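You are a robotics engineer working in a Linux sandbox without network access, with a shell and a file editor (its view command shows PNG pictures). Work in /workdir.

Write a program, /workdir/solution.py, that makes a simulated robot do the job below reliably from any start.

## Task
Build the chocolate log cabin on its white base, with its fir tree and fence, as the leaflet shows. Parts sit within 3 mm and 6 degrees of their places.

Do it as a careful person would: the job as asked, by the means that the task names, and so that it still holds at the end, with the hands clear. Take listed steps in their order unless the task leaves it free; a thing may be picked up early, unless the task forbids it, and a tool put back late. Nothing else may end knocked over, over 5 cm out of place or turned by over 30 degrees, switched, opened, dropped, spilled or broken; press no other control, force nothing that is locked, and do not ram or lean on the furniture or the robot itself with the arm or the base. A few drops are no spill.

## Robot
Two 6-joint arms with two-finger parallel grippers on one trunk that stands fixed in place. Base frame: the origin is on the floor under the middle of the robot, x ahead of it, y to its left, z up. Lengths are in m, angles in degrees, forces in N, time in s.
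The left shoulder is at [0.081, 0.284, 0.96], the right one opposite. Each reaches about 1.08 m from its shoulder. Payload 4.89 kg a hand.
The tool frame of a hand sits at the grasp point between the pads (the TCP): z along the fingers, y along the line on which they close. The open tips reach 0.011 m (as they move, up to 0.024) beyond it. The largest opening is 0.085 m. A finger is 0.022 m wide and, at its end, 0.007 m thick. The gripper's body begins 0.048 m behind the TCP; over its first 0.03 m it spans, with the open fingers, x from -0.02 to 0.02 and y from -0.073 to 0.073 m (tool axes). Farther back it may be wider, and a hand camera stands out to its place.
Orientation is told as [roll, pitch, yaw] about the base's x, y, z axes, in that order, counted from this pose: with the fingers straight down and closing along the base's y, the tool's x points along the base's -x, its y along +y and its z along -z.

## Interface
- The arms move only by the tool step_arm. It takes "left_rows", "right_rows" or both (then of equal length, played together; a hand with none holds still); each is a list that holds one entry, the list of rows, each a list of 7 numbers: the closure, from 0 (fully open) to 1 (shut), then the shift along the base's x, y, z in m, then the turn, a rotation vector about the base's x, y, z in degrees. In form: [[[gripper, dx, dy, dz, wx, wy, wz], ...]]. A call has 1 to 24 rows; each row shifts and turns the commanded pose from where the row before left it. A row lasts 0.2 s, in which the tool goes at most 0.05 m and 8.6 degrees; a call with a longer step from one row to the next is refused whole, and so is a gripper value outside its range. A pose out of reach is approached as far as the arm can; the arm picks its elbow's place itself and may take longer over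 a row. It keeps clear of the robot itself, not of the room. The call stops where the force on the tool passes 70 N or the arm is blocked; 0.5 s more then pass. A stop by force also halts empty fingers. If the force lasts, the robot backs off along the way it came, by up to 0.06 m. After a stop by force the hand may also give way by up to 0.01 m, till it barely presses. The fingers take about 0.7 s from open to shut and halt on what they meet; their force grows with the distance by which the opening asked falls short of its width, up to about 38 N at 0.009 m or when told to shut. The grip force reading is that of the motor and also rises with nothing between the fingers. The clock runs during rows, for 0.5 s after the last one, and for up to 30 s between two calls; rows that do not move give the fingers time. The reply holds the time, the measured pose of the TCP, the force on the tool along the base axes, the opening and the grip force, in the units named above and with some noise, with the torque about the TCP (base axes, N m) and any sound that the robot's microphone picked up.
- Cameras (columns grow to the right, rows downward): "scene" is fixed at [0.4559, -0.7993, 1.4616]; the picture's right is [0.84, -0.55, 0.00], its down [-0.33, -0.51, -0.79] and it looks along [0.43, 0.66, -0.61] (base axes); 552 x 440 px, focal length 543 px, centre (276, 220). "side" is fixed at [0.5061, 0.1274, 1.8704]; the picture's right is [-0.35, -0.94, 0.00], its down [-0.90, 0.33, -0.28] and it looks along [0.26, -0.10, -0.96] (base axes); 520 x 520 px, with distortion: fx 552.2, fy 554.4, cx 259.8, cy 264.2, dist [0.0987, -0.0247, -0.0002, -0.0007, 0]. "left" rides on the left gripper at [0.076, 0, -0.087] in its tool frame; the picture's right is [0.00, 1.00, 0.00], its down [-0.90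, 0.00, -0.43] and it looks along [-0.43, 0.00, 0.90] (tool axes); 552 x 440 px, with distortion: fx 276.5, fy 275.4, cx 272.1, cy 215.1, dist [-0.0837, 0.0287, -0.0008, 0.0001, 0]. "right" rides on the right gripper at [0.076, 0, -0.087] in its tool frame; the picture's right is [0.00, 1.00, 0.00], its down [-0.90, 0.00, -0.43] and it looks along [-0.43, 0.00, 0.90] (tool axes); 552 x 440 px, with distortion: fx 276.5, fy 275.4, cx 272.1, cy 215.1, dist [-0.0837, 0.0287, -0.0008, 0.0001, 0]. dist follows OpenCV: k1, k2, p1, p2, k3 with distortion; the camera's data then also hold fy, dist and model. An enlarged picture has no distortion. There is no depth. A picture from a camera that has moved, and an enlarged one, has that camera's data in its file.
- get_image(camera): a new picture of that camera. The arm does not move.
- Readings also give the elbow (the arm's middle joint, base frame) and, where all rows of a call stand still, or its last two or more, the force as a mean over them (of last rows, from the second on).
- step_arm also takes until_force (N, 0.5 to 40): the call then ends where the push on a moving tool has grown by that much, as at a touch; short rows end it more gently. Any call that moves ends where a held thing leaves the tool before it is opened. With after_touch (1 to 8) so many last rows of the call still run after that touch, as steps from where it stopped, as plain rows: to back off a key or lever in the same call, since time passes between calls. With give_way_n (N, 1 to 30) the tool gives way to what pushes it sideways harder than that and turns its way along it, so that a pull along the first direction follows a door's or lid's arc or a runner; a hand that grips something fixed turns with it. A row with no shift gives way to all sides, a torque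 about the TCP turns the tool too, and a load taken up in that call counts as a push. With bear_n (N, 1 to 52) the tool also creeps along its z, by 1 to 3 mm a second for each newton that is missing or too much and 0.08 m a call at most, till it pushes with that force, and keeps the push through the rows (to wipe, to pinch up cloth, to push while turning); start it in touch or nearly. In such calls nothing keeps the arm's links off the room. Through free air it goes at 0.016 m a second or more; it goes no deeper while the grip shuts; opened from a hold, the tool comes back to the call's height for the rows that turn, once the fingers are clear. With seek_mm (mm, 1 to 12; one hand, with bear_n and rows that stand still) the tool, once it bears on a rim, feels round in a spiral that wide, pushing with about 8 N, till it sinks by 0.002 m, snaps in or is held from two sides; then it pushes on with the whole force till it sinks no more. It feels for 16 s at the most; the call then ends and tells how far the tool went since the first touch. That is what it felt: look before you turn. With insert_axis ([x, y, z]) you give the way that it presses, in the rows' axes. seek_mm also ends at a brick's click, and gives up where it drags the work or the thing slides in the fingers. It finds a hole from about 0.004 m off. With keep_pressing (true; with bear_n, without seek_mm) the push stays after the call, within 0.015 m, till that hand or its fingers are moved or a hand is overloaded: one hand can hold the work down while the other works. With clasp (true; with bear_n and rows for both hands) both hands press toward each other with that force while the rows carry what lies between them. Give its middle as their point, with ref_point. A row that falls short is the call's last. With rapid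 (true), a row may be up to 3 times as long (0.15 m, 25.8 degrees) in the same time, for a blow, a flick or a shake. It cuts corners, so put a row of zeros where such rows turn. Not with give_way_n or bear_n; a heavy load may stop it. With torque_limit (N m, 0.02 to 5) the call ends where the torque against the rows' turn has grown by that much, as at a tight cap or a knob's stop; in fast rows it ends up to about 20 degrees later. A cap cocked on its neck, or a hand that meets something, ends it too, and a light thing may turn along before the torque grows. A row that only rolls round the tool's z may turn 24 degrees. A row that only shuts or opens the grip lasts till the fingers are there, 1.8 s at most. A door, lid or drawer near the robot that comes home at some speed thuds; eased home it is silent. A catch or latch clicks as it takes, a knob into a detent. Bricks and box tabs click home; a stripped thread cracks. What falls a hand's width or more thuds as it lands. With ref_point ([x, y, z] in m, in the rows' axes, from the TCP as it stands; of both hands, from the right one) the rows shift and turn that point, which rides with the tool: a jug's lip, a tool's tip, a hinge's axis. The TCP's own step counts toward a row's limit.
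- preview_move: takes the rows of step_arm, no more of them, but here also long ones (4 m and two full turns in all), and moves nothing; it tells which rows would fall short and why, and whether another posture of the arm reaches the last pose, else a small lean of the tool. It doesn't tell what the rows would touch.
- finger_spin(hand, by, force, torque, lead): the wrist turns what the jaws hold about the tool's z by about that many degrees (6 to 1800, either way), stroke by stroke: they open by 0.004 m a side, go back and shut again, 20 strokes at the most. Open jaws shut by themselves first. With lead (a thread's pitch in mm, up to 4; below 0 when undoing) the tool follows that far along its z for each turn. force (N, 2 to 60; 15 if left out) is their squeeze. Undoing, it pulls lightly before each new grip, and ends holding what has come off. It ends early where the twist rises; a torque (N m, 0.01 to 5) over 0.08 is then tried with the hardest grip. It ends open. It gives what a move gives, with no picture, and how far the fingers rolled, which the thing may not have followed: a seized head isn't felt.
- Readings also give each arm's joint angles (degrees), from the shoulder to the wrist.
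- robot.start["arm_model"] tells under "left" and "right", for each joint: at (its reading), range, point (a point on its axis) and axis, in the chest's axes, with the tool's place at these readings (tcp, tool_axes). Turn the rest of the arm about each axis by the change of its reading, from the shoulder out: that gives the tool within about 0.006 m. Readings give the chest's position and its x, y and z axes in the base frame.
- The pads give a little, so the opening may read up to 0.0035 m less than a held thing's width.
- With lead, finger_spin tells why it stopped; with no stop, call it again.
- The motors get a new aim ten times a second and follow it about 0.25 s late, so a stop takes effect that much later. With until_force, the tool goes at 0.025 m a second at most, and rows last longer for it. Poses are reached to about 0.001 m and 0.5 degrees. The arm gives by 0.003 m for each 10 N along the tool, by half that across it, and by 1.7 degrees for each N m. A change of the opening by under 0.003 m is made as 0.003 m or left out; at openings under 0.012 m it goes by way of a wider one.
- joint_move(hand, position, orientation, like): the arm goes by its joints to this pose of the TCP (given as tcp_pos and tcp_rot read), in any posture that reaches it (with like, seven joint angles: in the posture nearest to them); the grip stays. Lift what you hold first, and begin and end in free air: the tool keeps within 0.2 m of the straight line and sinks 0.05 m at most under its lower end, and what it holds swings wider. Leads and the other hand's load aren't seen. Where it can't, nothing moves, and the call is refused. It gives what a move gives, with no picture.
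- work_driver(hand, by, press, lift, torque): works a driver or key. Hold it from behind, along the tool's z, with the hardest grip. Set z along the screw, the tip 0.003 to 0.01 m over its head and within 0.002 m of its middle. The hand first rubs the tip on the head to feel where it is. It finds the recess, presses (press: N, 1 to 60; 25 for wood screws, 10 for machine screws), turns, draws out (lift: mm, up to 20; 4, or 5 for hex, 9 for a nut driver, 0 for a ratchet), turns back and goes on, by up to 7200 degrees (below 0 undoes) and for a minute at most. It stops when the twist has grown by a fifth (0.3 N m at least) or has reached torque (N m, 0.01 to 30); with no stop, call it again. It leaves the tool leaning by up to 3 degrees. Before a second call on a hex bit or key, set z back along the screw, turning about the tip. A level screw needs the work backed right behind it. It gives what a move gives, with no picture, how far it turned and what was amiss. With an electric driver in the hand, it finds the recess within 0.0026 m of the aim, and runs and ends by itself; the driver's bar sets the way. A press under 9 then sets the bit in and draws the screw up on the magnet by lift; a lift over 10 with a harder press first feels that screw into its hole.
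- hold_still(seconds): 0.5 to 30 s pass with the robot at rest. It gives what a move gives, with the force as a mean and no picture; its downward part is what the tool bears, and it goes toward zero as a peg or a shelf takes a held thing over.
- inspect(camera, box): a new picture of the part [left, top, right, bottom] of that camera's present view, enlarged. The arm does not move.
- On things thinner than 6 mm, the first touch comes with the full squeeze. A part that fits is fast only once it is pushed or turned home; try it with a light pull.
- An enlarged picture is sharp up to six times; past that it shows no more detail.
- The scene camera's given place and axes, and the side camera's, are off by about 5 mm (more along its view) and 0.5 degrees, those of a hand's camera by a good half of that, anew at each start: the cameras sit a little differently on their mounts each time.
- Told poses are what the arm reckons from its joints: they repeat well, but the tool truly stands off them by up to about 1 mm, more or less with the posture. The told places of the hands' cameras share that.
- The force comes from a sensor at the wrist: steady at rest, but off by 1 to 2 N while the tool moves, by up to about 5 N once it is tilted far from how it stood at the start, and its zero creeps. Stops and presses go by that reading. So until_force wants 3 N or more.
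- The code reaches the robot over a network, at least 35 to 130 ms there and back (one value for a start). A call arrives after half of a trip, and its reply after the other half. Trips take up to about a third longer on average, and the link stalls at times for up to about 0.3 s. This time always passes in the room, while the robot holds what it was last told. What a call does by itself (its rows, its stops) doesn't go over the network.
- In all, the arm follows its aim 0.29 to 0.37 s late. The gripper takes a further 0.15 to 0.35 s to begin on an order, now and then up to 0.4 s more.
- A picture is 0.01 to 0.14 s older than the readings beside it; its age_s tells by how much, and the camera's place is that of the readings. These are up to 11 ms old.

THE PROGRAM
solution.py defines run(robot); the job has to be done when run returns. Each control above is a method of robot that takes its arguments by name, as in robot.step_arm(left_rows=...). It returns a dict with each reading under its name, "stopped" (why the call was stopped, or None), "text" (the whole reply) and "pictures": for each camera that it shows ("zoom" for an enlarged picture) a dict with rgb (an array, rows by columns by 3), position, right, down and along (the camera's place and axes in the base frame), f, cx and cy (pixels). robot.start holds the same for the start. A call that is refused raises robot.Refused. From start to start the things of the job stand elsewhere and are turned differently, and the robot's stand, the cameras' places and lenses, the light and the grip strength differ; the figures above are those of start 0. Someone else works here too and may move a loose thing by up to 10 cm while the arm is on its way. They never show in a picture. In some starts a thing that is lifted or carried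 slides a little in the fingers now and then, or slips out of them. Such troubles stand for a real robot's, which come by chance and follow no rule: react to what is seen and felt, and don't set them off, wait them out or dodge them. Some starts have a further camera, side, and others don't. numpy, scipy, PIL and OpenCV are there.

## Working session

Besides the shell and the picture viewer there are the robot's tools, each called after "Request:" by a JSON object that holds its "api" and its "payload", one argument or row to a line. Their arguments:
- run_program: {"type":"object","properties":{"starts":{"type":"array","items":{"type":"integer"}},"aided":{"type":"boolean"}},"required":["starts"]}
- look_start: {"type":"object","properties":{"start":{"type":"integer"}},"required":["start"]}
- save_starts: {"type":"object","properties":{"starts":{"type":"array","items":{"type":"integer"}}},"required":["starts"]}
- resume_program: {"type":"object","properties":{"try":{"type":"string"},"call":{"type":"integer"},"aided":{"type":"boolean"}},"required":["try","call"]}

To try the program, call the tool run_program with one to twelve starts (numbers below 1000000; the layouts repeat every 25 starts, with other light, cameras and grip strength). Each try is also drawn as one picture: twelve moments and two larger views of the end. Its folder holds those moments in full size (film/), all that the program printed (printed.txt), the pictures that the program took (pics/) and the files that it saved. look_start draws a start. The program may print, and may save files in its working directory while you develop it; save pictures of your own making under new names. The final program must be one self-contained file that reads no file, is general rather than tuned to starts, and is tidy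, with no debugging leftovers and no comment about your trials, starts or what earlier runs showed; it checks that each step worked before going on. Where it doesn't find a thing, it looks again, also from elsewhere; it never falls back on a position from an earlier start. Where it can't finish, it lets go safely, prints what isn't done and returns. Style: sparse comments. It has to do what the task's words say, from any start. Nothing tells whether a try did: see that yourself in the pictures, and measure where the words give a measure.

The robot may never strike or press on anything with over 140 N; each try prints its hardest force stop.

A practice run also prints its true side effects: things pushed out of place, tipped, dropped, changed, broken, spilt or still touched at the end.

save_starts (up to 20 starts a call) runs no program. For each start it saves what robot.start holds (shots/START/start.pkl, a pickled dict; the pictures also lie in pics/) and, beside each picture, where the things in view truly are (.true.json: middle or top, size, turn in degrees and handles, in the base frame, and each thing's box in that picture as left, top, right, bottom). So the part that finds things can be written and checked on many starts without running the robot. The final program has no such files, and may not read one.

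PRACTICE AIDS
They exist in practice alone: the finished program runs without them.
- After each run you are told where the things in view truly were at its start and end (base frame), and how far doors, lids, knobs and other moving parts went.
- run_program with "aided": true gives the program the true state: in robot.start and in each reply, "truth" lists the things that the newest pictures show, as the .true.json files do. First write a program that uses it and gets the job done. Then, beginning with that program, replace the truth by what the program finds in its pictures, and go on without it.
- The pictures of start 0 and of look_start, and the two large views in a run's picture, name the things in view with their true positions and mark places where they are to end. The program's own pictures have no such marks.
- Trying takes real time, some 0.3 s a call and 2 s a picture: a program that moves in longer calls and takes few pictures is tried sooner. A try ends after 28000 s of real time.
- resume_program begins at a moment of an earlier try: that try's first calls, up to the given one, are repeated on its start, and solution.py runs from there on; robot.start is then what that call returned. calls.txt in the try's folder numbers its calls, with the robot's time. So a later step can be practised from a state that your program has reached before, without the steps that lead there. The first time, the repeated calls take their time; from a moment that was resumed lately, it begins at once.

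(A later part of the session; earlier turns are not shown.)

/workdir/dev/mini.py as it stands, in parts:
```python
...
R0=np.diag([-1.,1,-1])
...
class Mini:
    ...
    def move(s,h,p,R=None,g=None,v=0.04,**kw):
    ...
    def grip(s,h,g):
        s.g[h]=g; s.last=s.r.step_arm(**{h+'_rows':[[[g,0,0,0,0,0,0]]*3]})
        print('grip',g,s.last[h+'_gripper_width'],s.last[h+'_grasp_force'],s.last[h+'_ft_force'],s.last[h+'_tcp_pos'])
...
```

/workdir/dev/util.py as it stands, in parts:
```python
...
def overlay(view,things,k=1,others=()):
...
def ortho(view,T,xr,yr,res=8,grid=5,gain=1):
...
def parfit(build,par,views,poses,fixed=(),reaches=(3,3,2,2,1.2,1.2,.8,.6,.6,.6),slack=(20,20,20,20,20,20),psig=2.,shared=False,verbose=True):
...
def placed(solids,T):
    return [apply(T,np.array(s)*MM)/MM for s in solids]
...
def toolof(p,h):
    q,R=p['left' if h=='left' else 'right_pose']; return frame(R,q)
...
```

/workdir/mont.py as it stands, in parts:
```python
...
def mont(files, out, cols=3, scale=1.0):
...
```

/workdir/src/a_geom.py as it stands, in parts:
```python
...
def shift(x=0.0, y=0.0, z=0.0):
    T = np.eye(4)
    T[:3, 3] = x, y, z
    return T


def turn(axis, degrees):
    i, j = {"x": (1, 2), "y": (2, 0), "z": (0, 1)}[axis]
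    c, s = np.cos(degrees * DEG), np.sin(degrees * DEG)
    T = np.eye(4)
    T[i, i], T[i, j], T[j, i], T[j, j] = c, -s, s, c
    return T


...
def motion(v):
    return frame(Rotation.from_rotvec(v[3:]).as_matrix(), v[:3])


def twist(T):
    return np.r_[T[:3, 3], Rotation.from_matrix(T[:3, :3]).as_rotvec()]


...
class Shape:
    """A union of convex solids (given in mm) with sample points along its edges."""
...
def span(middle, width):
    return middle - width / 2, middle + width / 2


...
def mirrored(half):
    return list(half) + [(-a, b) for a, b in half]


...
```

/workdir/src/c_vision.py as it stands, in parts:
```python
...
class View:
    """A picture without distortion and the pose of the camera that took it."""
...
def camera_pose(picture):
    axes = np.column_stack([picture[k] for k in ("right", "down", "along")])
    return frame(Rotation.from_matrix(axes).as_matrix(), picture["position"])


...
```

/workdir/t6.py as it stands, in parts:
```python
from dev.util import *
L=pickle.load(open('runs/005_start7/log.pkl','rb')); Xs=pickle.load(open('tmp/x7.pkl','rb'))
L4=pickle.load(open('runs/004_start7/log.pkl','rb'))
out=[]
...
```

View /workdir/tmp/m.png

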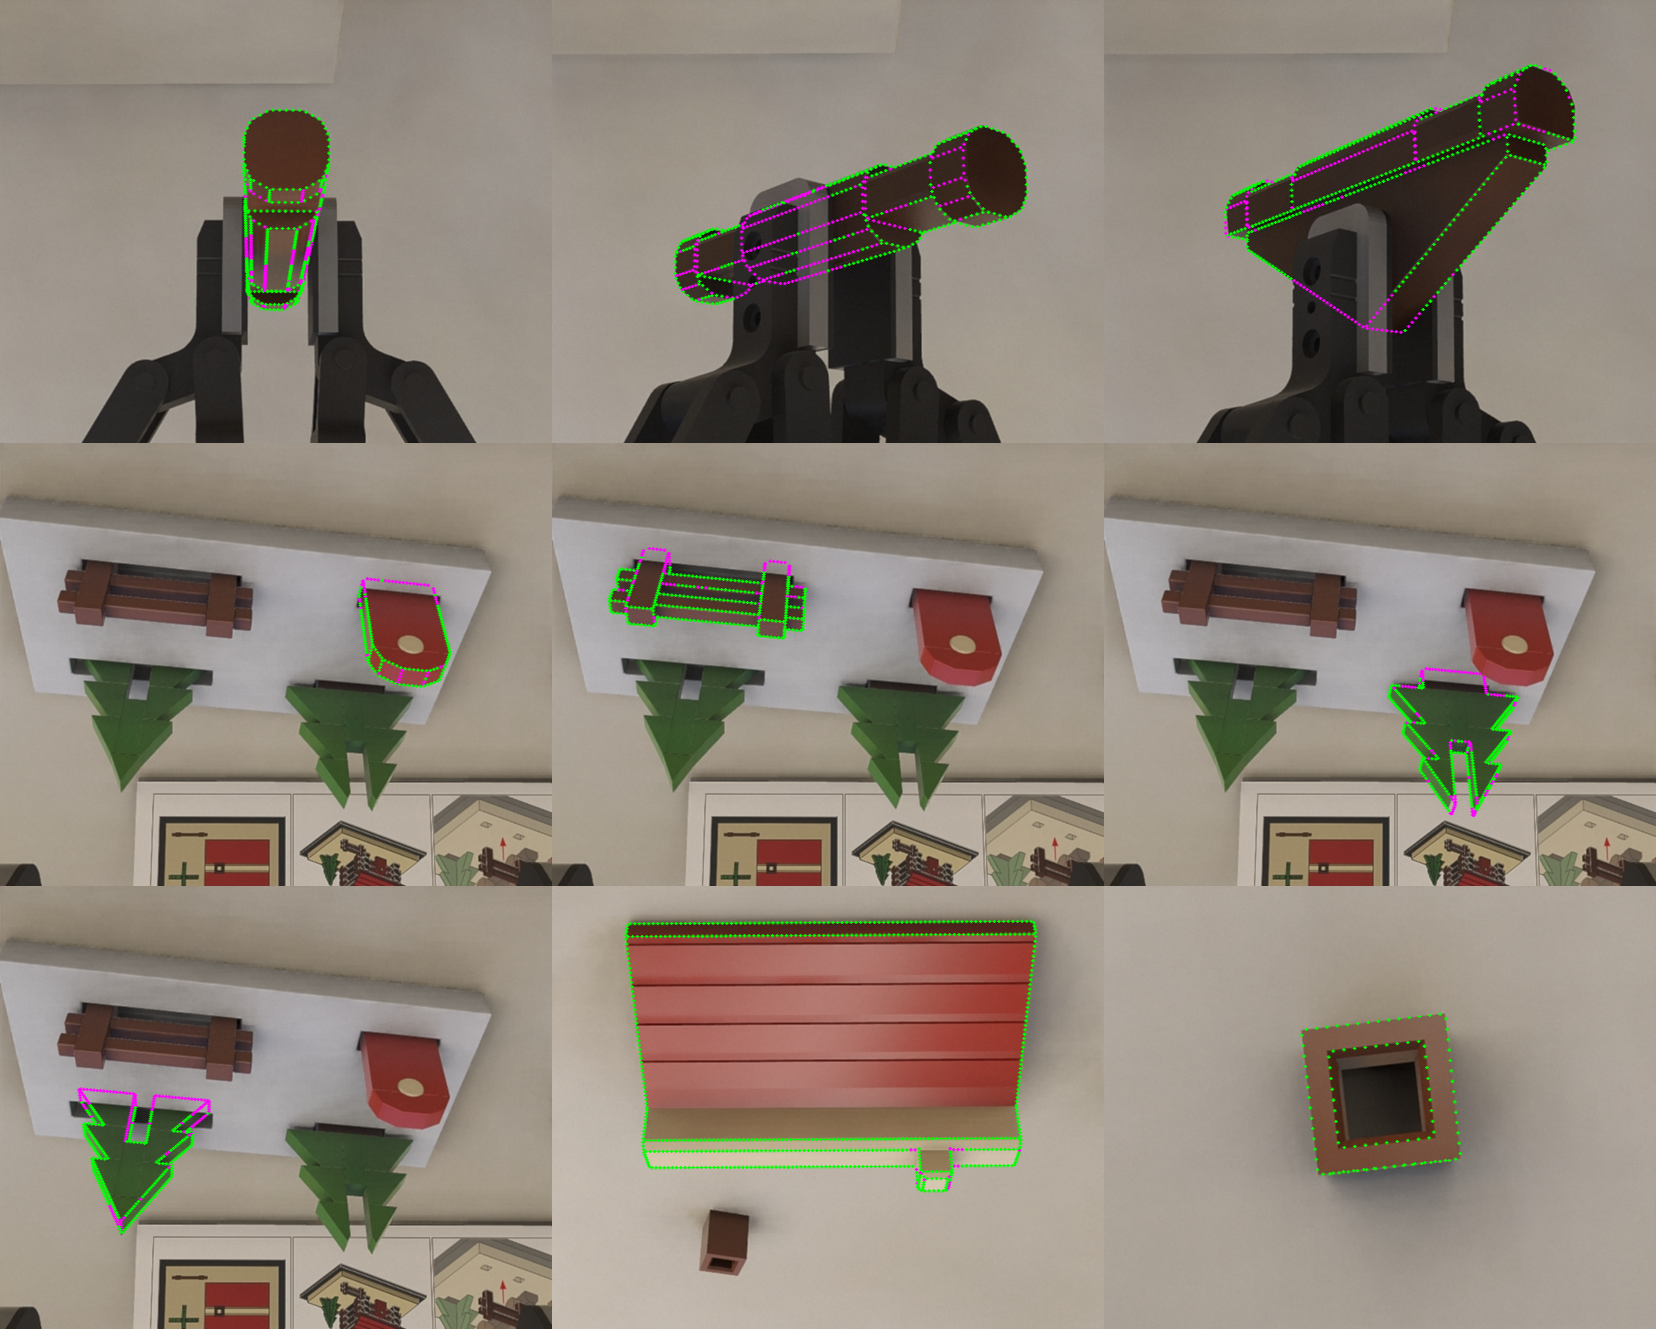

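```bash
cd /workdir; cat > t7.py <<'E'
from dev.util import *
L=pickle.load(open('runs/005_start7/log.pkl','rb')); Xs=pickle.load(open('tmp/x7.pkl','rb'))
L4=pickle.load(open('runs/004_start7/log.pkl','rb'))
X4=motion(np.array([-.1,2.6,3.1,.1,-.05,0])*SIX)
def logs(L,c,nw,a1=9,z1=3,a2=7.6,z2=6.5,a3=3.5,z3=9,cw=18,ch=9):
    o=mirrored([(a,s*z) for a,z in((a1,z1),(a2,z2),(a3,z3)) for s in(1,-1)])
    return [box(span(s*c,nw),span(0,cw),span(0,ch)) for s in(1,-1)]+[bar(o,(-L/2,-c-nw/2)),bar(o,(-c+nw/2,c-nw/2)),bar(o,(c+nw/2,L/2))]
def build(bx,by,bh,wx,wy,wh,sx1,sx2,sy,sz,sl,c,nw,dx,dy,dl,dw,tx,ty,tl,tw,fx1,fx2,fy,fl,fw,**k):
    s=[box(span(0,bx),span(0,by),(0,bh)),box(span(0,wx),span(0,wy),(1,wh))]
    for x in (sx1,sx2): s+=placed(logs(sl,c,nw,**k),shift(x*MM,sy*MM,sz*MM)@turn('z',90))
    return Shape(s,rim(span(dx,dl),span(dy,dw),wh)+rim(span(tx,tl),span(ty,tw),wh)+rim(span(fx1,fl),span(fy,fw),wh)+rim(span(fx2,fl),span(fy,fw),wh))
def rack(x0,x1,y0,y1,h,dl,w,fx,fl,ax,ay,al,bx,bl):
    return Shape([box((x0,x1),(y0,y1),(0,h))],rim(span(0,dl),span(0,w),h)+rim(span(fx,fl),span(0,w),h)+rim(span(ax,al),span(ay,w),h)+rim(span(bx,bl),span(ay,w),h))
for gam in (1,2.2):
    V=[View(p,X4) for p in L4 if p['tag'][:4]=='base' and 'dist' not in p]+[View(p,Xs[p['cam']]) for p in L if p['tag']=='base']
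    VR=[View(p,X4) for p in L4 if p['tag']=='rack'][1:]
    for v in V+VR: v.smooth=cv2.GaussianBlur((255*(v.rgb/255.)**gam).astype(np.float32),(0,0),.8)
    B=shift(.7354,-.163,.741)@turn('z',-92.4)
    par=dict(bx=260,by=180,bh=8,wx=232,wy=152,wh=24,sx1=-77,sx2=13,sy=16,sz=29.5,sl=103,c=32,nw=20,dx=-32,dy=-31,dl=31.5,dw=9.5,tx=76,ty=34,tl=31.5,tw=9.5,fx1=42,fx2=90,fy=-52,fl=11.5,fw=9.5,a1=9,z1=3,a2=7.6,z2=6.5,a3=3.5,z3=9,cw=18,ch=9)
    S=build(**par); P=[Fit([v],S,B,(3,3,3,.5,.5,1)).pose for v in V]
    par,P=parfit(build,par,V,P,fixed=('sx1','fx2','z3'),slack=(3,3,3,.5,.5,1),reaches=(2,2,1.2,1,.8,.6,.6))
    D=shift(.891,-.279,.741)@turn('z',-97.2)@shift(.0015)
    par=dict(x0=-32,x1=154,y0=-19,y1=70,h=18,dl=32.5,w=10,fx=95,fl=60,ax=10,ay=51,al=32.5,bx=104.5,bl=63)
    par,PR=parfit(rack,par,VR,[D]*5,slack=(.5,.5,.3,.1,.1,.3)); print([twist(inv(D)@T)/SIX for T in PR])
mont([ortho(VR[0],PR[0]@shift(x*MM,.047,z*MM)@turn('x',90),(-22,22),(30,80),10,5,1.5) for x,z in((10,19.5),(104.5,6))],'tmp/m.png',2)
E
python3 t7.py
```

```text
bx=259.57(0.06), by=179.48(0.04), bh=6.97(0.10), wx=231.74(0.05), wy=151.96(0.04), wh=23.43(0.09), sx2=12.88(0.02), sy=16.00(0.02), sz=27.88(0.10), sl=101.79(0.04), c=32.09(0.02), nw=20.61(0.03), dx=-31.91(0.04), dy=-30.93(0.02), dl=31.37(0.07), dw=9.40(0.04), tx=75.91(0.04), ty=33.95(0.03), tl=31.23(0.08), tw=9.47(0.05), fx1=41.98(0.04), fy=-52.03(0.03), fl=11.41(0.05), fw=9.37(0.04), a1=8.83(0.01), z1=3.49(0.05), a2=7.71(0.02), z2=6.27(0.04), a3=3.47(0.02), cw=17.81(0.03), ch=6.54(0.08) score [0.7  0.67 0.72 0.67 0.72 0.7  0.83 0.73 0.71 0.73 0.7  0.6  0.71 0.7  0.74 0.59 0.65 0.63 0.7  0.71 0.72 0.61 0.68 0.58]
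x0=-32.52(0.08), x1=155.75(0.13), y0=-18.88(0.03), y1=70.21(0.06), h=16.78(0.10), dl=33.36(0.14), w=10.21(0.04), fx=95.99(0.13), fl=61.34(0.22), ax=10.15(0.12), ay=51.48(0.05), al=33.18(0.21), bx=105.36(0.11), bl=63.79(0.14) score [0.52 0.63 0.62 0.61 0.48]
[array([-0.25, -0.85, -0.14, -0.01, -0.08,  0.04]), array([ 0.6 , -0.13, -0.52, -0.02, -0.06,  0.1 ]), array([ 0.15,  1.3 ,  0.24,  0.14, -0.02,  0.06]), array([ 0.33,  0.01,  0.02,  0.05, -0.08,  0.03]), array([-1.36,  0.17, -0.2 ,  0.2 ,  0.11,  0.15])]
bx=259.64(0.06), by=179.60(0.05), bh=6.80(0.12), wx=231.51(0.05), wy=151.67(0.04), wh=23.28(0.11), sx2=12.84(0.02), sy=15.99(0.02), sz=27.68(0.12), sl=101.88(0.05), c=32.11(0.02), nw=20.79(0.04), dx=-31.92(0.04), dy=-30.90(0.02), dl=31.53(0.07), dw=9.50(0.04), tx=75.89(0.04), ty=33.94(0.03), tl=31.38(0.08), tw=9.63(0.04), fx1=41.97(0.04), fy=-52.02(0.03), fl=11.60(0.05), fw=9.56(0.04), a1=8.88(0.01), z1=3.71(0.05), a2=7.84(0.02), z2=6.27(0.05), a3=3.45(0.02), cw=17.88(0.03), ch=6.98(0.09) score [0.64 0.6  0.65 0.63 0.66 0.66 0.8  0.7  0.68 0.68 0.59 0.54 0.64 0.65 0.68 0.55 0.59 0.53 0.64 0.65 0.68 0.55 0.62 0.53]
x0=-32.50(0.08), x1=155.70(0.13), y0=-18.84(0.03), y1=70.16(0.06), h=16.84(0.11), dl=33.56(0.14), w=10.36(0.04), fx=95.54(0.14), fl=62.58(0.23), ax=10.16(0.14), ay=51.46(0.05), al=33.31(0.23), bx=105.35(0.11), bl=64.05(0.14) score [0.51 0.6  0.59 0.59 0.47]
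[array([-0.23, -0.88, -0.18, -0.01, -0.08,  0.05]), array([ 0.71, -0.14, -0.48, -0.01, -0.05,  0.1 ]), array([ 0.17,  1.31,  0.2 ,  0.13, -0.03,  0.06]), array([ 0.38, -0.  ,  0.02,  0.04, -0.08,  0.04]), array([-1.35,  0.16, -0.21,  0.18,  0.11,  0.15])]
```

View /workdir/tmp/m.png

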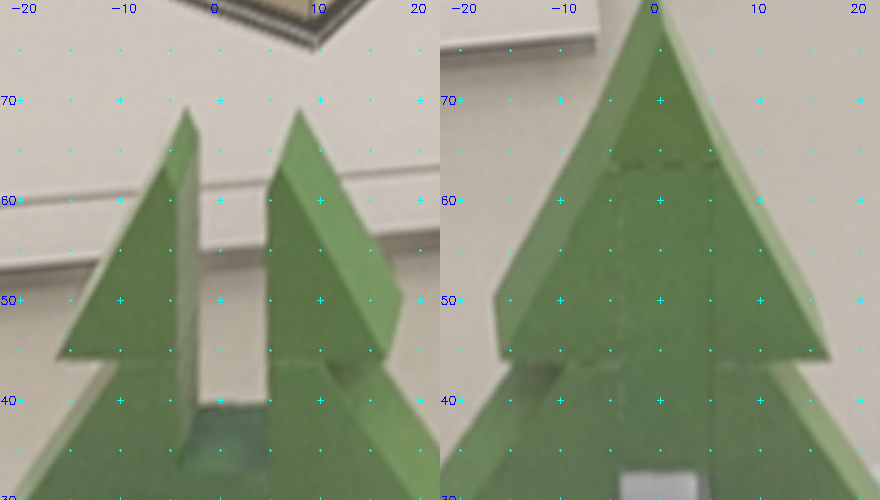

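```bash
cd /workdir; grep -E "^grip" runs/005_start7/printed.txt | head -10 | cut -c1-22 | tr '\n' ';'; cat > t8.py <<'E'
from dev.util import *
L=pickle.load(open('runs/005_start7/log.pkl','rb')); Xs=pickle.load(open('tmp/x7.pkl','rb'))
W=[float(l.split()[2])*1000 for l in open('runs/005_start7/printed.txt') if l.startswith('grip')][:9]; del W[4]
out=[]
def pads(w,tip,th,hx,r):
    o=mirrored([(hx,tip-37)]+[(hx-r+r*np.cos(a),tip-r+r*np.sin(a)) for a in np.linspace(0,np.pi/2,8)])
    return Shape([[(x,s*y,z) for x,z in o for y in (w/2,w/2+th)] for s in (1,-1)],[((hx-r+r*np.cos(.55),s*w/2,tip-r+r*np.sin(.55)),(hx-r+r*np.cos(.55),s*(w/2+th),tip-r+r*np.sin(.55))) for s in(1,-1)],step=1)
for h in HANDS:
    M=np.mean([twist(inv(toolof(p,h))@camera_pose(p)) for p in L if p['cam']==h],0); print(h,M/SIX)
    for i in range(12,20):
        if L[i]['cam']!=h: continue
        v=View(L[i],Xs[h]); T=v.told@inv(motion(M)); w=W[i-12]
        par=dict(w=w,tip=24-57+np.sqrt(57**2-(w/2-5.7)**2),th=7,hx=11,r=5.5); print(w,round(par['tip'],2),end=' ')
        P=[Fit([v],pads(**par),T,(1,1,1,.01,.01,.3),2*MM).pose]
        par,P=parfit(pads,par,[v],P,('hx','r'),reaches=(1.5,1,1,.6,.4,.3),slack=(.3,1,.3,.01,.01,.3)); print('   ',twist(inv(T)@P[0])/SIX)
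        out.append(overlay(v,[(pads(**par),P[0])]))
mont(out[4:7],'tmp/m.png',3)
E
python3 t8.py
cat dev/mini.py - > solution.py <<'E'
import sys
def run(robot):
    sys.stdout=open('out.txt','w')
    m=Mini(robot); h='right'
    def raw(rows,tag,**kw):
        m.last=robot.step_arm(right_rows=[[[m.g[h],*map(float,r)] for r in rows]],**kw); L=m.last
        print(tag,np.round(np.array(L['right_tcp_pos'])*1000,1),L['right_tcp_rot'],L['right_ft_force'],L['right_joint angles'][3],L['clock'],L['stopped'])
    Z=[0]*6
    m.move(h,[.62,-.35,.9],R0)
    for i in range(2): raw([Z],'still')
    for i in range(4): raw([[.0003,0,0,0,0,0]],'x+.3')
    for i in range(4): raw([[-.0003,0,0,0,0,0]],'x-.3')
    for i in range(3): raw([[0,.0003,0,0,0,0]],'y+.3')
    for i in range(3): raw([[0,-.0003,0,0,0,0]],'y-.3')
    for k in range(2):
        for i in range(3): raw([[0,0,-.005,0,0,0]],'z-5')
        raw([[0,0,.015,0,0,0]],'z+15')
    raw([[.04,0,0,0,0,5]]*3+[[-.04,0,0,0,0,-5]]*3,'loop')
    raw([[0,-.04,0,0,0,-5]]*3+[[0,.04,0,0,0,5]]*3,'loop')
    m.grip(h,.87)
    m.move(h,[.63,-.35,.775],R0)
    raw([[0,0,-.001,0,0,0]]*20,'touch',until_force=3); print(m.last['text'][-400:]); print([k for k in m.last])
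    raw([Z]*3,'still')
    for i in range(5): raw([[0,0,.0004,0,0,0],Z,Z],'up')
    m.move(h,[.63,-.35,.785],R0)
    raw([[0,0,-.004,0,0,0]]*10,'touch',until_force=3)
    raw([Z]*3,'still')
    m.move(h,[.63,-.35,.9],R0)
    for d in (.89,.91,.915,.92,.925):
        m.move(h,[.06+d*np.cos(-.3),-.42+d*np.sin(-.3),.8],R0); raw([[0,0,-.004,0,0,0]]*3,'dn',until_force=3)
    print(m.last['text'][-400:])
    m.move(h,[.75,-.315,.9],R0); m.move(h,[.735,-.315,.767],R0)
    raw([[0,.001,0,0,0,0]]*20,'push',until_force=20)
    raw([Z]*3,'still')
    m.move(h,[.735,-.32,.9],R0)
    sys.stdout.flush()
E
```

```text
grip 0 0.0851 0.0 [-0.;grip 0.5 0.0422 0.1 [-;grip 0.79 0.0185 0.1 [;grip 0.905 0.0089 0.1 ;grip 0.6 0.0337 0.0 [-;grip 0 0.0851 0.0 [0.1;grip 0.5 0.0422 0.0 [0;grip 0.79 0.0172 0.1 [;grip 0.905 0.0089 0.0 ;grip 0.6 0.034 0.1 [-0;left [ 76.78  -0.72 -85.39 -20.01 -19.96  88.37]
85.1 10.49 w=84.62(0.12), tip=10.08(0.32), th=6.43(0.05) score [0.65]
    [-0.24 -0.07  0.05 -0.    0.    0.02]
42.2 21.88 w=41.97(0.09), tip=21.44(0.35), th=6.48(0.03) score [0.7]
    [-0.12 -0.07 -0.12 -0.    0.   -0.02]
18.5 23.89 w=18.43(0.06), tip=23.88(0.43), th=6.59(0.03) score [0.65]
    [-1.01 -0.05  0.67 -0.01  0.    0.  ]
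8.9 23.99 w=8.97(0.04), tip=24.35(0.43), th=6.86(0.04) score [0.62]
    [-3.27  0.02  2.1  -0.    0.    0.1 ]
right [ 76.95   0.01 -87.38 -20.   -19.99  88.33]
85.1 10.49 w=84.96(0.16), tip=10.28(0.35), th=6.45(0.05) score [0.67]
    [-0.01 -0.16  0.47  0.    0.    0.02]
42.2 21.88 w=42.03(0.08), tip=21.55(0.34), th=6.46(0.03) score [0.78]
    [ 0.45 -0.14 -0.2   0.    0.    0.06]
17.2 23.93 w=17.14(0.05), tip=23.53(0.39), th=6.44(0.03) score [0.69]
    [ 0.92 -0.13 -0.86  0.    0.    0.07]
8.9 23.99 w=9.00(0.03), tip=23.86(0.41), th=6.75(0.03) score [0.64]
    [-1.63 -0.15  1.62  0.   -0.    0.06]
```

View /workdir/tmp/m.png

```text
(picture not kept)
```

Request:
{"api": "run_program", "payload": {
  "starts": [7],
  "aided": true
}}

```text
start 7: the program ran to its end; ended at 75 s after 55 calls; force stops 0; side effects: none; picture: runs/006_start7/film.png
truly, at the start (base frame, m): showpiece base middle [0.735, -0.163, 0.76], turned -93.0 degrees; long chocolate log middle [0.731, 0.095, 0.749], turned 73.0 degrees; long chocolate log middle [0.654, 0.173, 0.749], turned 105.0 degrees; short chocolate log middle [0.841, 0.272, 0.749], turned 90.0 degrees; short chocolate log middle [0.736, 0.292, 0.749], turned -91.0 degrees; long chocolate log middle [0.877, -0.095, 0.749], turned 86.0 degrees; long chocolate log middle [1.06, 0.309, 0.749], turned 161.0 degrees; short chocolate log middle [0.788, 0.174, 0.749], turned -88.0 degrees; short chocolate log middle [0.957, -0.146, 0.749], turned 56.0 degrees; long chocolate log middle [1.049, 0.124, 0.749], turned -9.0 degrees; long chocolate log middle [0.884, 0.109, 0.749], turned 27.0 degrees; chocolate gable middle [0.908, 0.263, 0.763], turned 66.0 degrees; chocolate gable middle [0.66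, 0.329, 0.763], turned -107.0 degrees; chocolate roof middle [0.736, -0.464, 0.772], turned 25.0 degrees; chocolate chimney middle [0.743, -0.613, 0.753], turned -84.0 degrees; chocolate door piece middle [0.891, -0.279, 0.773], turned -97.0 degrees
truly, at the end (base frame, m): showpiece base middle [0.735, -0.163, 0.76], turned -93.0 degrees; long chocolate log middle [0.731, 0.095, 0.749], turned 73.0 degrees; long chocolate log middle [0.654, 0.173, 0.749], turned 105.0 degrees; short chocolate log middle [0.841, 0.272, 0.749], turned 90.0 degrees; short chocolate log middle [0.736, 0.292, 0.749], turned -91.0 degrees; long chocolate log middle [0.877, -0.095, 0.749], turned 86.0 degrees; long chocolate log middle [1.06, 0.309, 0.749], turned 161.0 degrees; short chocolate log middle [0.788, 0.174, 0.749], turned -88.0 degrees; short chocolate log middle [0.957, -0.146, 0.749], turned 56.0 degrees; long chocolate log middle [1.049, 0.124, 0.749], turned -9.0 degrees; long chocolate log middle [0.884, 0.109, 0.749], turned 27.0 degrees; chocolate gable middle [0.908, 0.263, 0.763], turned 66.0 degrees; chocolate gable middle [0.66, 0.329, 0.763], turned -107.0 degrees; chocolate roof middle [0.736, -0.464, 0.772], turned 25.0 degrees; chocolate chimney middle [0.743, -0.613, 0.753], turned -84.0 degrees; chocolate door piece middle [0.891, -0.279, 0.773], turned -97.0 degrees
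```

```bash
cd /workdir; cut -c1-330 runs/006_start7/out.txt
```

```text
right move [ 0.62 -0.35  0.9 ] err [-0.1  0.5  0.1] [-0.   0.1  0.1] None F [-0.4, -0.1, -0.5] w 0.0851 0.1 q [-6.6, 17.3, 0.0, 107.5, 124.7, 90.0, -6.6] t 1.6 1.2 []
still [ 619.8 -349.8  900. ] [0.0, -0.1, 0.0] [-0.9, -0.1, -0.5] 107.6 2.5 None
still [ 619.8 -349.8  899.9] [0.0, 0.0, 0.0] [-0.6, -0.1, -0.5] 107.6 3.4 None
x+.3 [ 620.7 -350.3  899.9] [0.0, 0.0, 0.1] [-0.4, 0.1, -0.6] 107.4 4.4 None
x+.3 [ 620.5 -350.1  900. ] [0.0, -0.1, 0.1] [-0.7, 0.0, -0.7] 107.5 5.3 None
x+.3 [ 620.5 -350.1  900. ] [0.0, 0.0, 0.1] [-0.5, 0.1, -0.8] 107.5 6.3 None
x+.3 [ 621.4 -350.1  899.8] [0.0, 0.0, 0.0] [-0.2, -0.5, -0.9] 107.3 7.2 None
x-.3 [ 621.4 -350.1  899.9] [0.0, 0.0, 0.1] [0.0, -0.4, -0.9] 107.3 8.2 None
x-.3 [ 620.4 -349.9  899.6] [0.0, -0.1, 0.1] [-0.2, -0.3, -0.9] 107.5 9.1 None
x-.3 [ 620.4 -349.9  899.6] [0.0, 0.0, 0.1] [0.0, -0.4, -1.0] 107.5 10.1 None
x-.3 [ 620.4 -350.   899.6] [0.0, 0.0, 0.1] [0.0, -0.4, -0.8] 107.5 11.0 None
y+.3 [ 620.4 -350.   899.6] [0.0, 0.0, 0.1] [0.1, -0.2, -0.9] 107.5 11.9 None
y+.3 [ 620.4 -350.   899.6] [0.0, 0.0, 0.1] [0.1, -0.3, -0.7] 107.5 12.9 None
y+.3 [ 620.  -348.8  899.9] [0.0, -0.1, 0.1] [-0.7, -0.9, -0.8] 107.5 13.8 None
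y-.3 [ 620.1 -348.8  899.9] [0.0, 0.0, 0.1] [-0.5, -0.6, -0.5] 107.5 14.8 None
y-.3 [ 620.4 -349.5  900. ] [0.0, 0.0, 0.0] [-0.5, -0.5, -0.5] 107.5 15.7 None
y-.3 [ 620.4 -349.4  900.1] [0.0, 0.0, 0.1] [-0.3, -0.4, -0.9] 107.5 16.7 None
z-5 [ 620.2 -349.5  894.7] [0.0, 0.0, 0.1] [-0.6, -0.4, -0.8] 107.8 17.6 None
z-5 [ 620.4 -349.5  890.3] [0.0, 0.0, 0.1] [-0.4, 0.2, -0.6] 108.1 18.5 None
z-5 [ 620.4 -349.5  884.7] [0.0, -0.1, 0.1] [-0.3, 0.4, -0.7] 108.4 19.5 None
z+15 [ 620.3 -349.5  900.4] [0.0, -0.1, 0.1] [0.2, -0.5, -0.6] 107.5 20.4 None
z-5 [ 620.5 -349.4  895.3] [0.0, 0.0, 0.1] [-0.2, -1.4, -0.1] 107.8 21.4 None
z-5 [ 620.4 -349.5  890.1] [0.0, 0.0, 0.1] [0.2, -0.7, -0.2] 108.1 22.3 None
z-5 [ 620.5 -349.4  884.8] [0.0, -0.1, 0.1] [-0.1, -0.5, -0.2] 108.4 23.3 None
z+15 [ 620.4 -349.5  900. ] [0.0, -0.1, 0.1] [0.4, -1.0, -0.7] 107.5 24.2 None
loop [ 620.1 -349.8  900.5] [0.1, -0.3, 0.0] [-0.4, -0.2, -0.3] 107.6 26.2 None
loop [ 620.4 -350.   900. ] [-0.4, 0.0, -0.1] [0.2, 0.0, -0.8] 107.5 28.1 None
grip 0.87 0.0116 0.2 [-0.4, -0.2, -0.5] [0.6203, -0.3497, 0.9]
right move [ 0.63  -0.35   0.775] err [-0.1 -0.7  0. ] [ 0.3 -0.  -0.1] None F [-0.2, -0.4, -1.1] w 0.0116 0.1 q [-6.7, 30.6, 0.0, 111.3, 141.9, 89.7, -6.6] t 31.8 1.1 []
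touch [ 629.8 -350.6  764.6] [0.3, 0.0, -0.1] [-0.6, -0.4, 0.0] 111.6 35.0 stopped in row 13 (right hand): the force on the tool changed by as much as was asked; the commanded pose now lies on the row's line, as far along as the tool got
0.0, 111.6, 143.4, 89.7, -6.6]
right_elbow: [0.2828, -0.4391, 1.3211]
right joints allow a turn about the tool's z of: [180.0, -160.0]
chest position: [0.0002, -0.0, 0.9602]
chest axes: [[1.0, 0.0, 0.0], [0.0, 1.0, 0.0], [0.0, 0.0, 1.0]]
stopped in row 13 (right hand): the force on the tool changed by as much as was asked; the commanded pose now lies on the row's line, as far along as the tool got
['stopped', 'text', 'clock', 'left_tcp_pos', 'left_tcp_rot', 'left_ft_force', 'left_ft_torque', 'left_gripper_width', 'left_grasp_force', 'left_joint angles', 'left_elbow', 'right_tcp_pos', 'right_tcp_rot', 'right_ft_force', 'right_ft_torque', 'right_gripper_width', 'right_grasp_force', 'right_joint angles', 'right_elbow', "righ
still [ 629.9 -350.6  764.7] [0.3, 0.0, -0.1] [-0.6, -0.2, -0.1] 111.6 36.3 None
up [ 629.9 -350.6  764.7] [0.3, 0.0, -0.1] [-0.8, -0.2, -0.1] 111.6 37.6 None
up [ 630.1 -350.7  765.8] [0.3, -0.1, -0.1] [-0.5, -0.3, 0.0] 111.5 39.0 None
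up [ 630.1 -350.7  765.8] [0.3, 0.0, -0.1] [-0.6, -0.2, 0.2] 111.5 40.3 None
up [ 630.1 -350.7  765.8] [0.3, 0.0, -0.1] [-0.7, -0.5, -0.1] 111.5 41.7 None
up [ 629.8 -350.5  766.8] [0.3, -0.1, -0.1] [-0.4, -0.5, 0.0] 111.5 43.0 None
right move [ 0.63  -0.35   0.785] err [ 0.1  0.1 -0.3] [-0.2  0.2 -0.1] None F [0.3, 0.0, -0.3] w 0.0116 0.1 q [-6.4, 29.6, 0.0, 110.9, 140.4, 90.2, -6.3] t 44.0 0.7 []
touch [ 630.4 -349.7  764.7] [-0.1, 0.2, -0.1] [-0.5, -0.6, 0.6] 111.3 46.0 stopped in row 7 (right hand): the force on the tool changed by as much as was asked; the commanded pose now lies on the row's line, as far along as the tool got
still [ 630.4 -349.7  764.8] [-0.1, 0.2, -0.1] [-0.1, -0.6, -0.3] 111.3 47.4 None
right move [ 0.63 -0.35  0.9 ] err [-1.1 -0.1 -0.6] [-0.1  0.2 -0.1] None F [-0.3, -0.7, -0.2] w 0.0116 0.1 q [-6.4, 18.5, 0.0, 105.9, 124.3, 90.2, -6.4] t 48.9 1.1 []
right move [ 0.9102 -0.683   0.8   ] err [-0.1  0.   0.1] [ 0.3 -0.2  0.4] None F [-0.8, -1.4, -0.5] w 0.0116 0.0 q [-25.9, 68.2, 0.0, 33.0, 101.2, 89.7, -26.4] t 52.1 2.2 []
dn [ 910.3 -682.2  788.2] [0.2, -0.3, 0.4] [0.5, -0.7, -0.3] 33.7 53.4 None
right move [ 0.9294 -0.6889  0.8   ] err [ 0.  -0.2  0. ] [-0.3 -0.1 -0.1] None F [-0.2, -0.6, -0.4] w 0.0116 0.0 q [-25.6, 74.3, 0.0, 20.7, 95.1, 90.2, -25.5] t 54.4 0.7 []
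dn [ 929.4 -689.4  788. ] [-0.3, -0.1, -0.1] [-0.6, -0.2, -0.8] 21.6 55.7 None
right move [ 0.9341 -0.6904  0.8   ] err [-0.5 -0.1  0.3] [ 0.2 -0.  -0.1] None F [0.0, -0.1, -1.0] w 0.0116 0.0 q [-25.7, 76.6, 0.0, 15.8, 92.3, 89.8, -25.6] t 56.8 0.8 []
dn [ 933.7 -690.4  787.8] [0.2, 0.1, -0.1] [0.0, -0.1, 0.3] 16.9 58.2 None
right move [ 0.9389 -0.6919  0.8   ] err [ 0.8 -0.1 -0.1] [ 0.2 -0.  -0.1] None F [-0.5, -0.9, -0.2] w 0.0116 0.0 q [-25.6, 80.8, 0.0, 7.1, 87.8, 89.9, -25.5] t 59.1 0.9 []
dn [ 939.5 -692.1  788.6] [0.2, 0.0, -0.1] [0.0, -1.0, -0.5] 9.4 60.5 None
right move [ 0.9437 -0.6934  0.8   ] err [-1.1  0.8 -0.8] [-0.4 -0.3  0.3] None F [-0.4, 0.1, 0.3] w 0.0116 0.0 q [-25.4, 82.5, 0.0, 3.8, 86.7, 90.2, -25.8] t 61.6 0.9 []
dn [ 943.5 -693.2  787.6] [-0.3, -0.2, 0.3] [-0.2, -0.6, 0.0] 4.4 62.9 None
t_force: [-0.2, -0.6, 0.0]
right_ft_torque: [0.09, -0.03, -0.01]
right_gripper_width: 0.0116
right_grasp_force: 0.1
right_joint angles: [-25.5, 83.0, 0.0, 4.4, 87.8, 90.2, -25.8]
right_elbow: [0.444, -0.595, 1.0118]
right joints allow a turn about the tool's z of: [200.0, -150.0]
chest position: [0.0003, -0.0001, 0.9602]
chest axes: [[1.0, 0.0, -0.0001], [0.0, 1.0, 0.0001], [0.0001, -0.0001, 1.0]]
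right move [ 0.75  -0.315  0.9  ] err [-0.2  0.3 -0.3] [-0.2  0.2 -0.3] None F [-0.5, -0.6, -0.8] w 0.0116 0.3 q [-2.3, 33.4, 0.0, 82.8, 116.0, 90.2, -2.1] t 66.0 2.3 []
right move [ 0.735 -0.315  0.767] err [0.5 0.  0.4] [0.4 0.2 0.2] None F [-0.2, -0.6, 0.3] w 0.0116 0.0 q [-2.6, 41.8, 0.0, 91.1, 132.7, 89.6, -2.9] t 67.5 1.5 []
push [ 735.6 -296.3  767.7] [0.3, 0.1, 0.2] [0.0, -3.6, 1.5] 90.4 72.3 None
still [ 735.6 -295.9  767.7] [0.3, 0.1, 0.2] [0.9, -3.2, 1.8] 90.4 73.6 None
right move [ 0.735 -0.32   0.9  ] err [-0.7  0.4 -0.5] [ 0.  -0.1  0.2] None F [0.1, -0.4, -0.6] w 0.0116 0.0 q [-2.8, 31.3, 0.0, 86.3, 117.6, 90.0, -3.0] t 75.2 1.2 []
```

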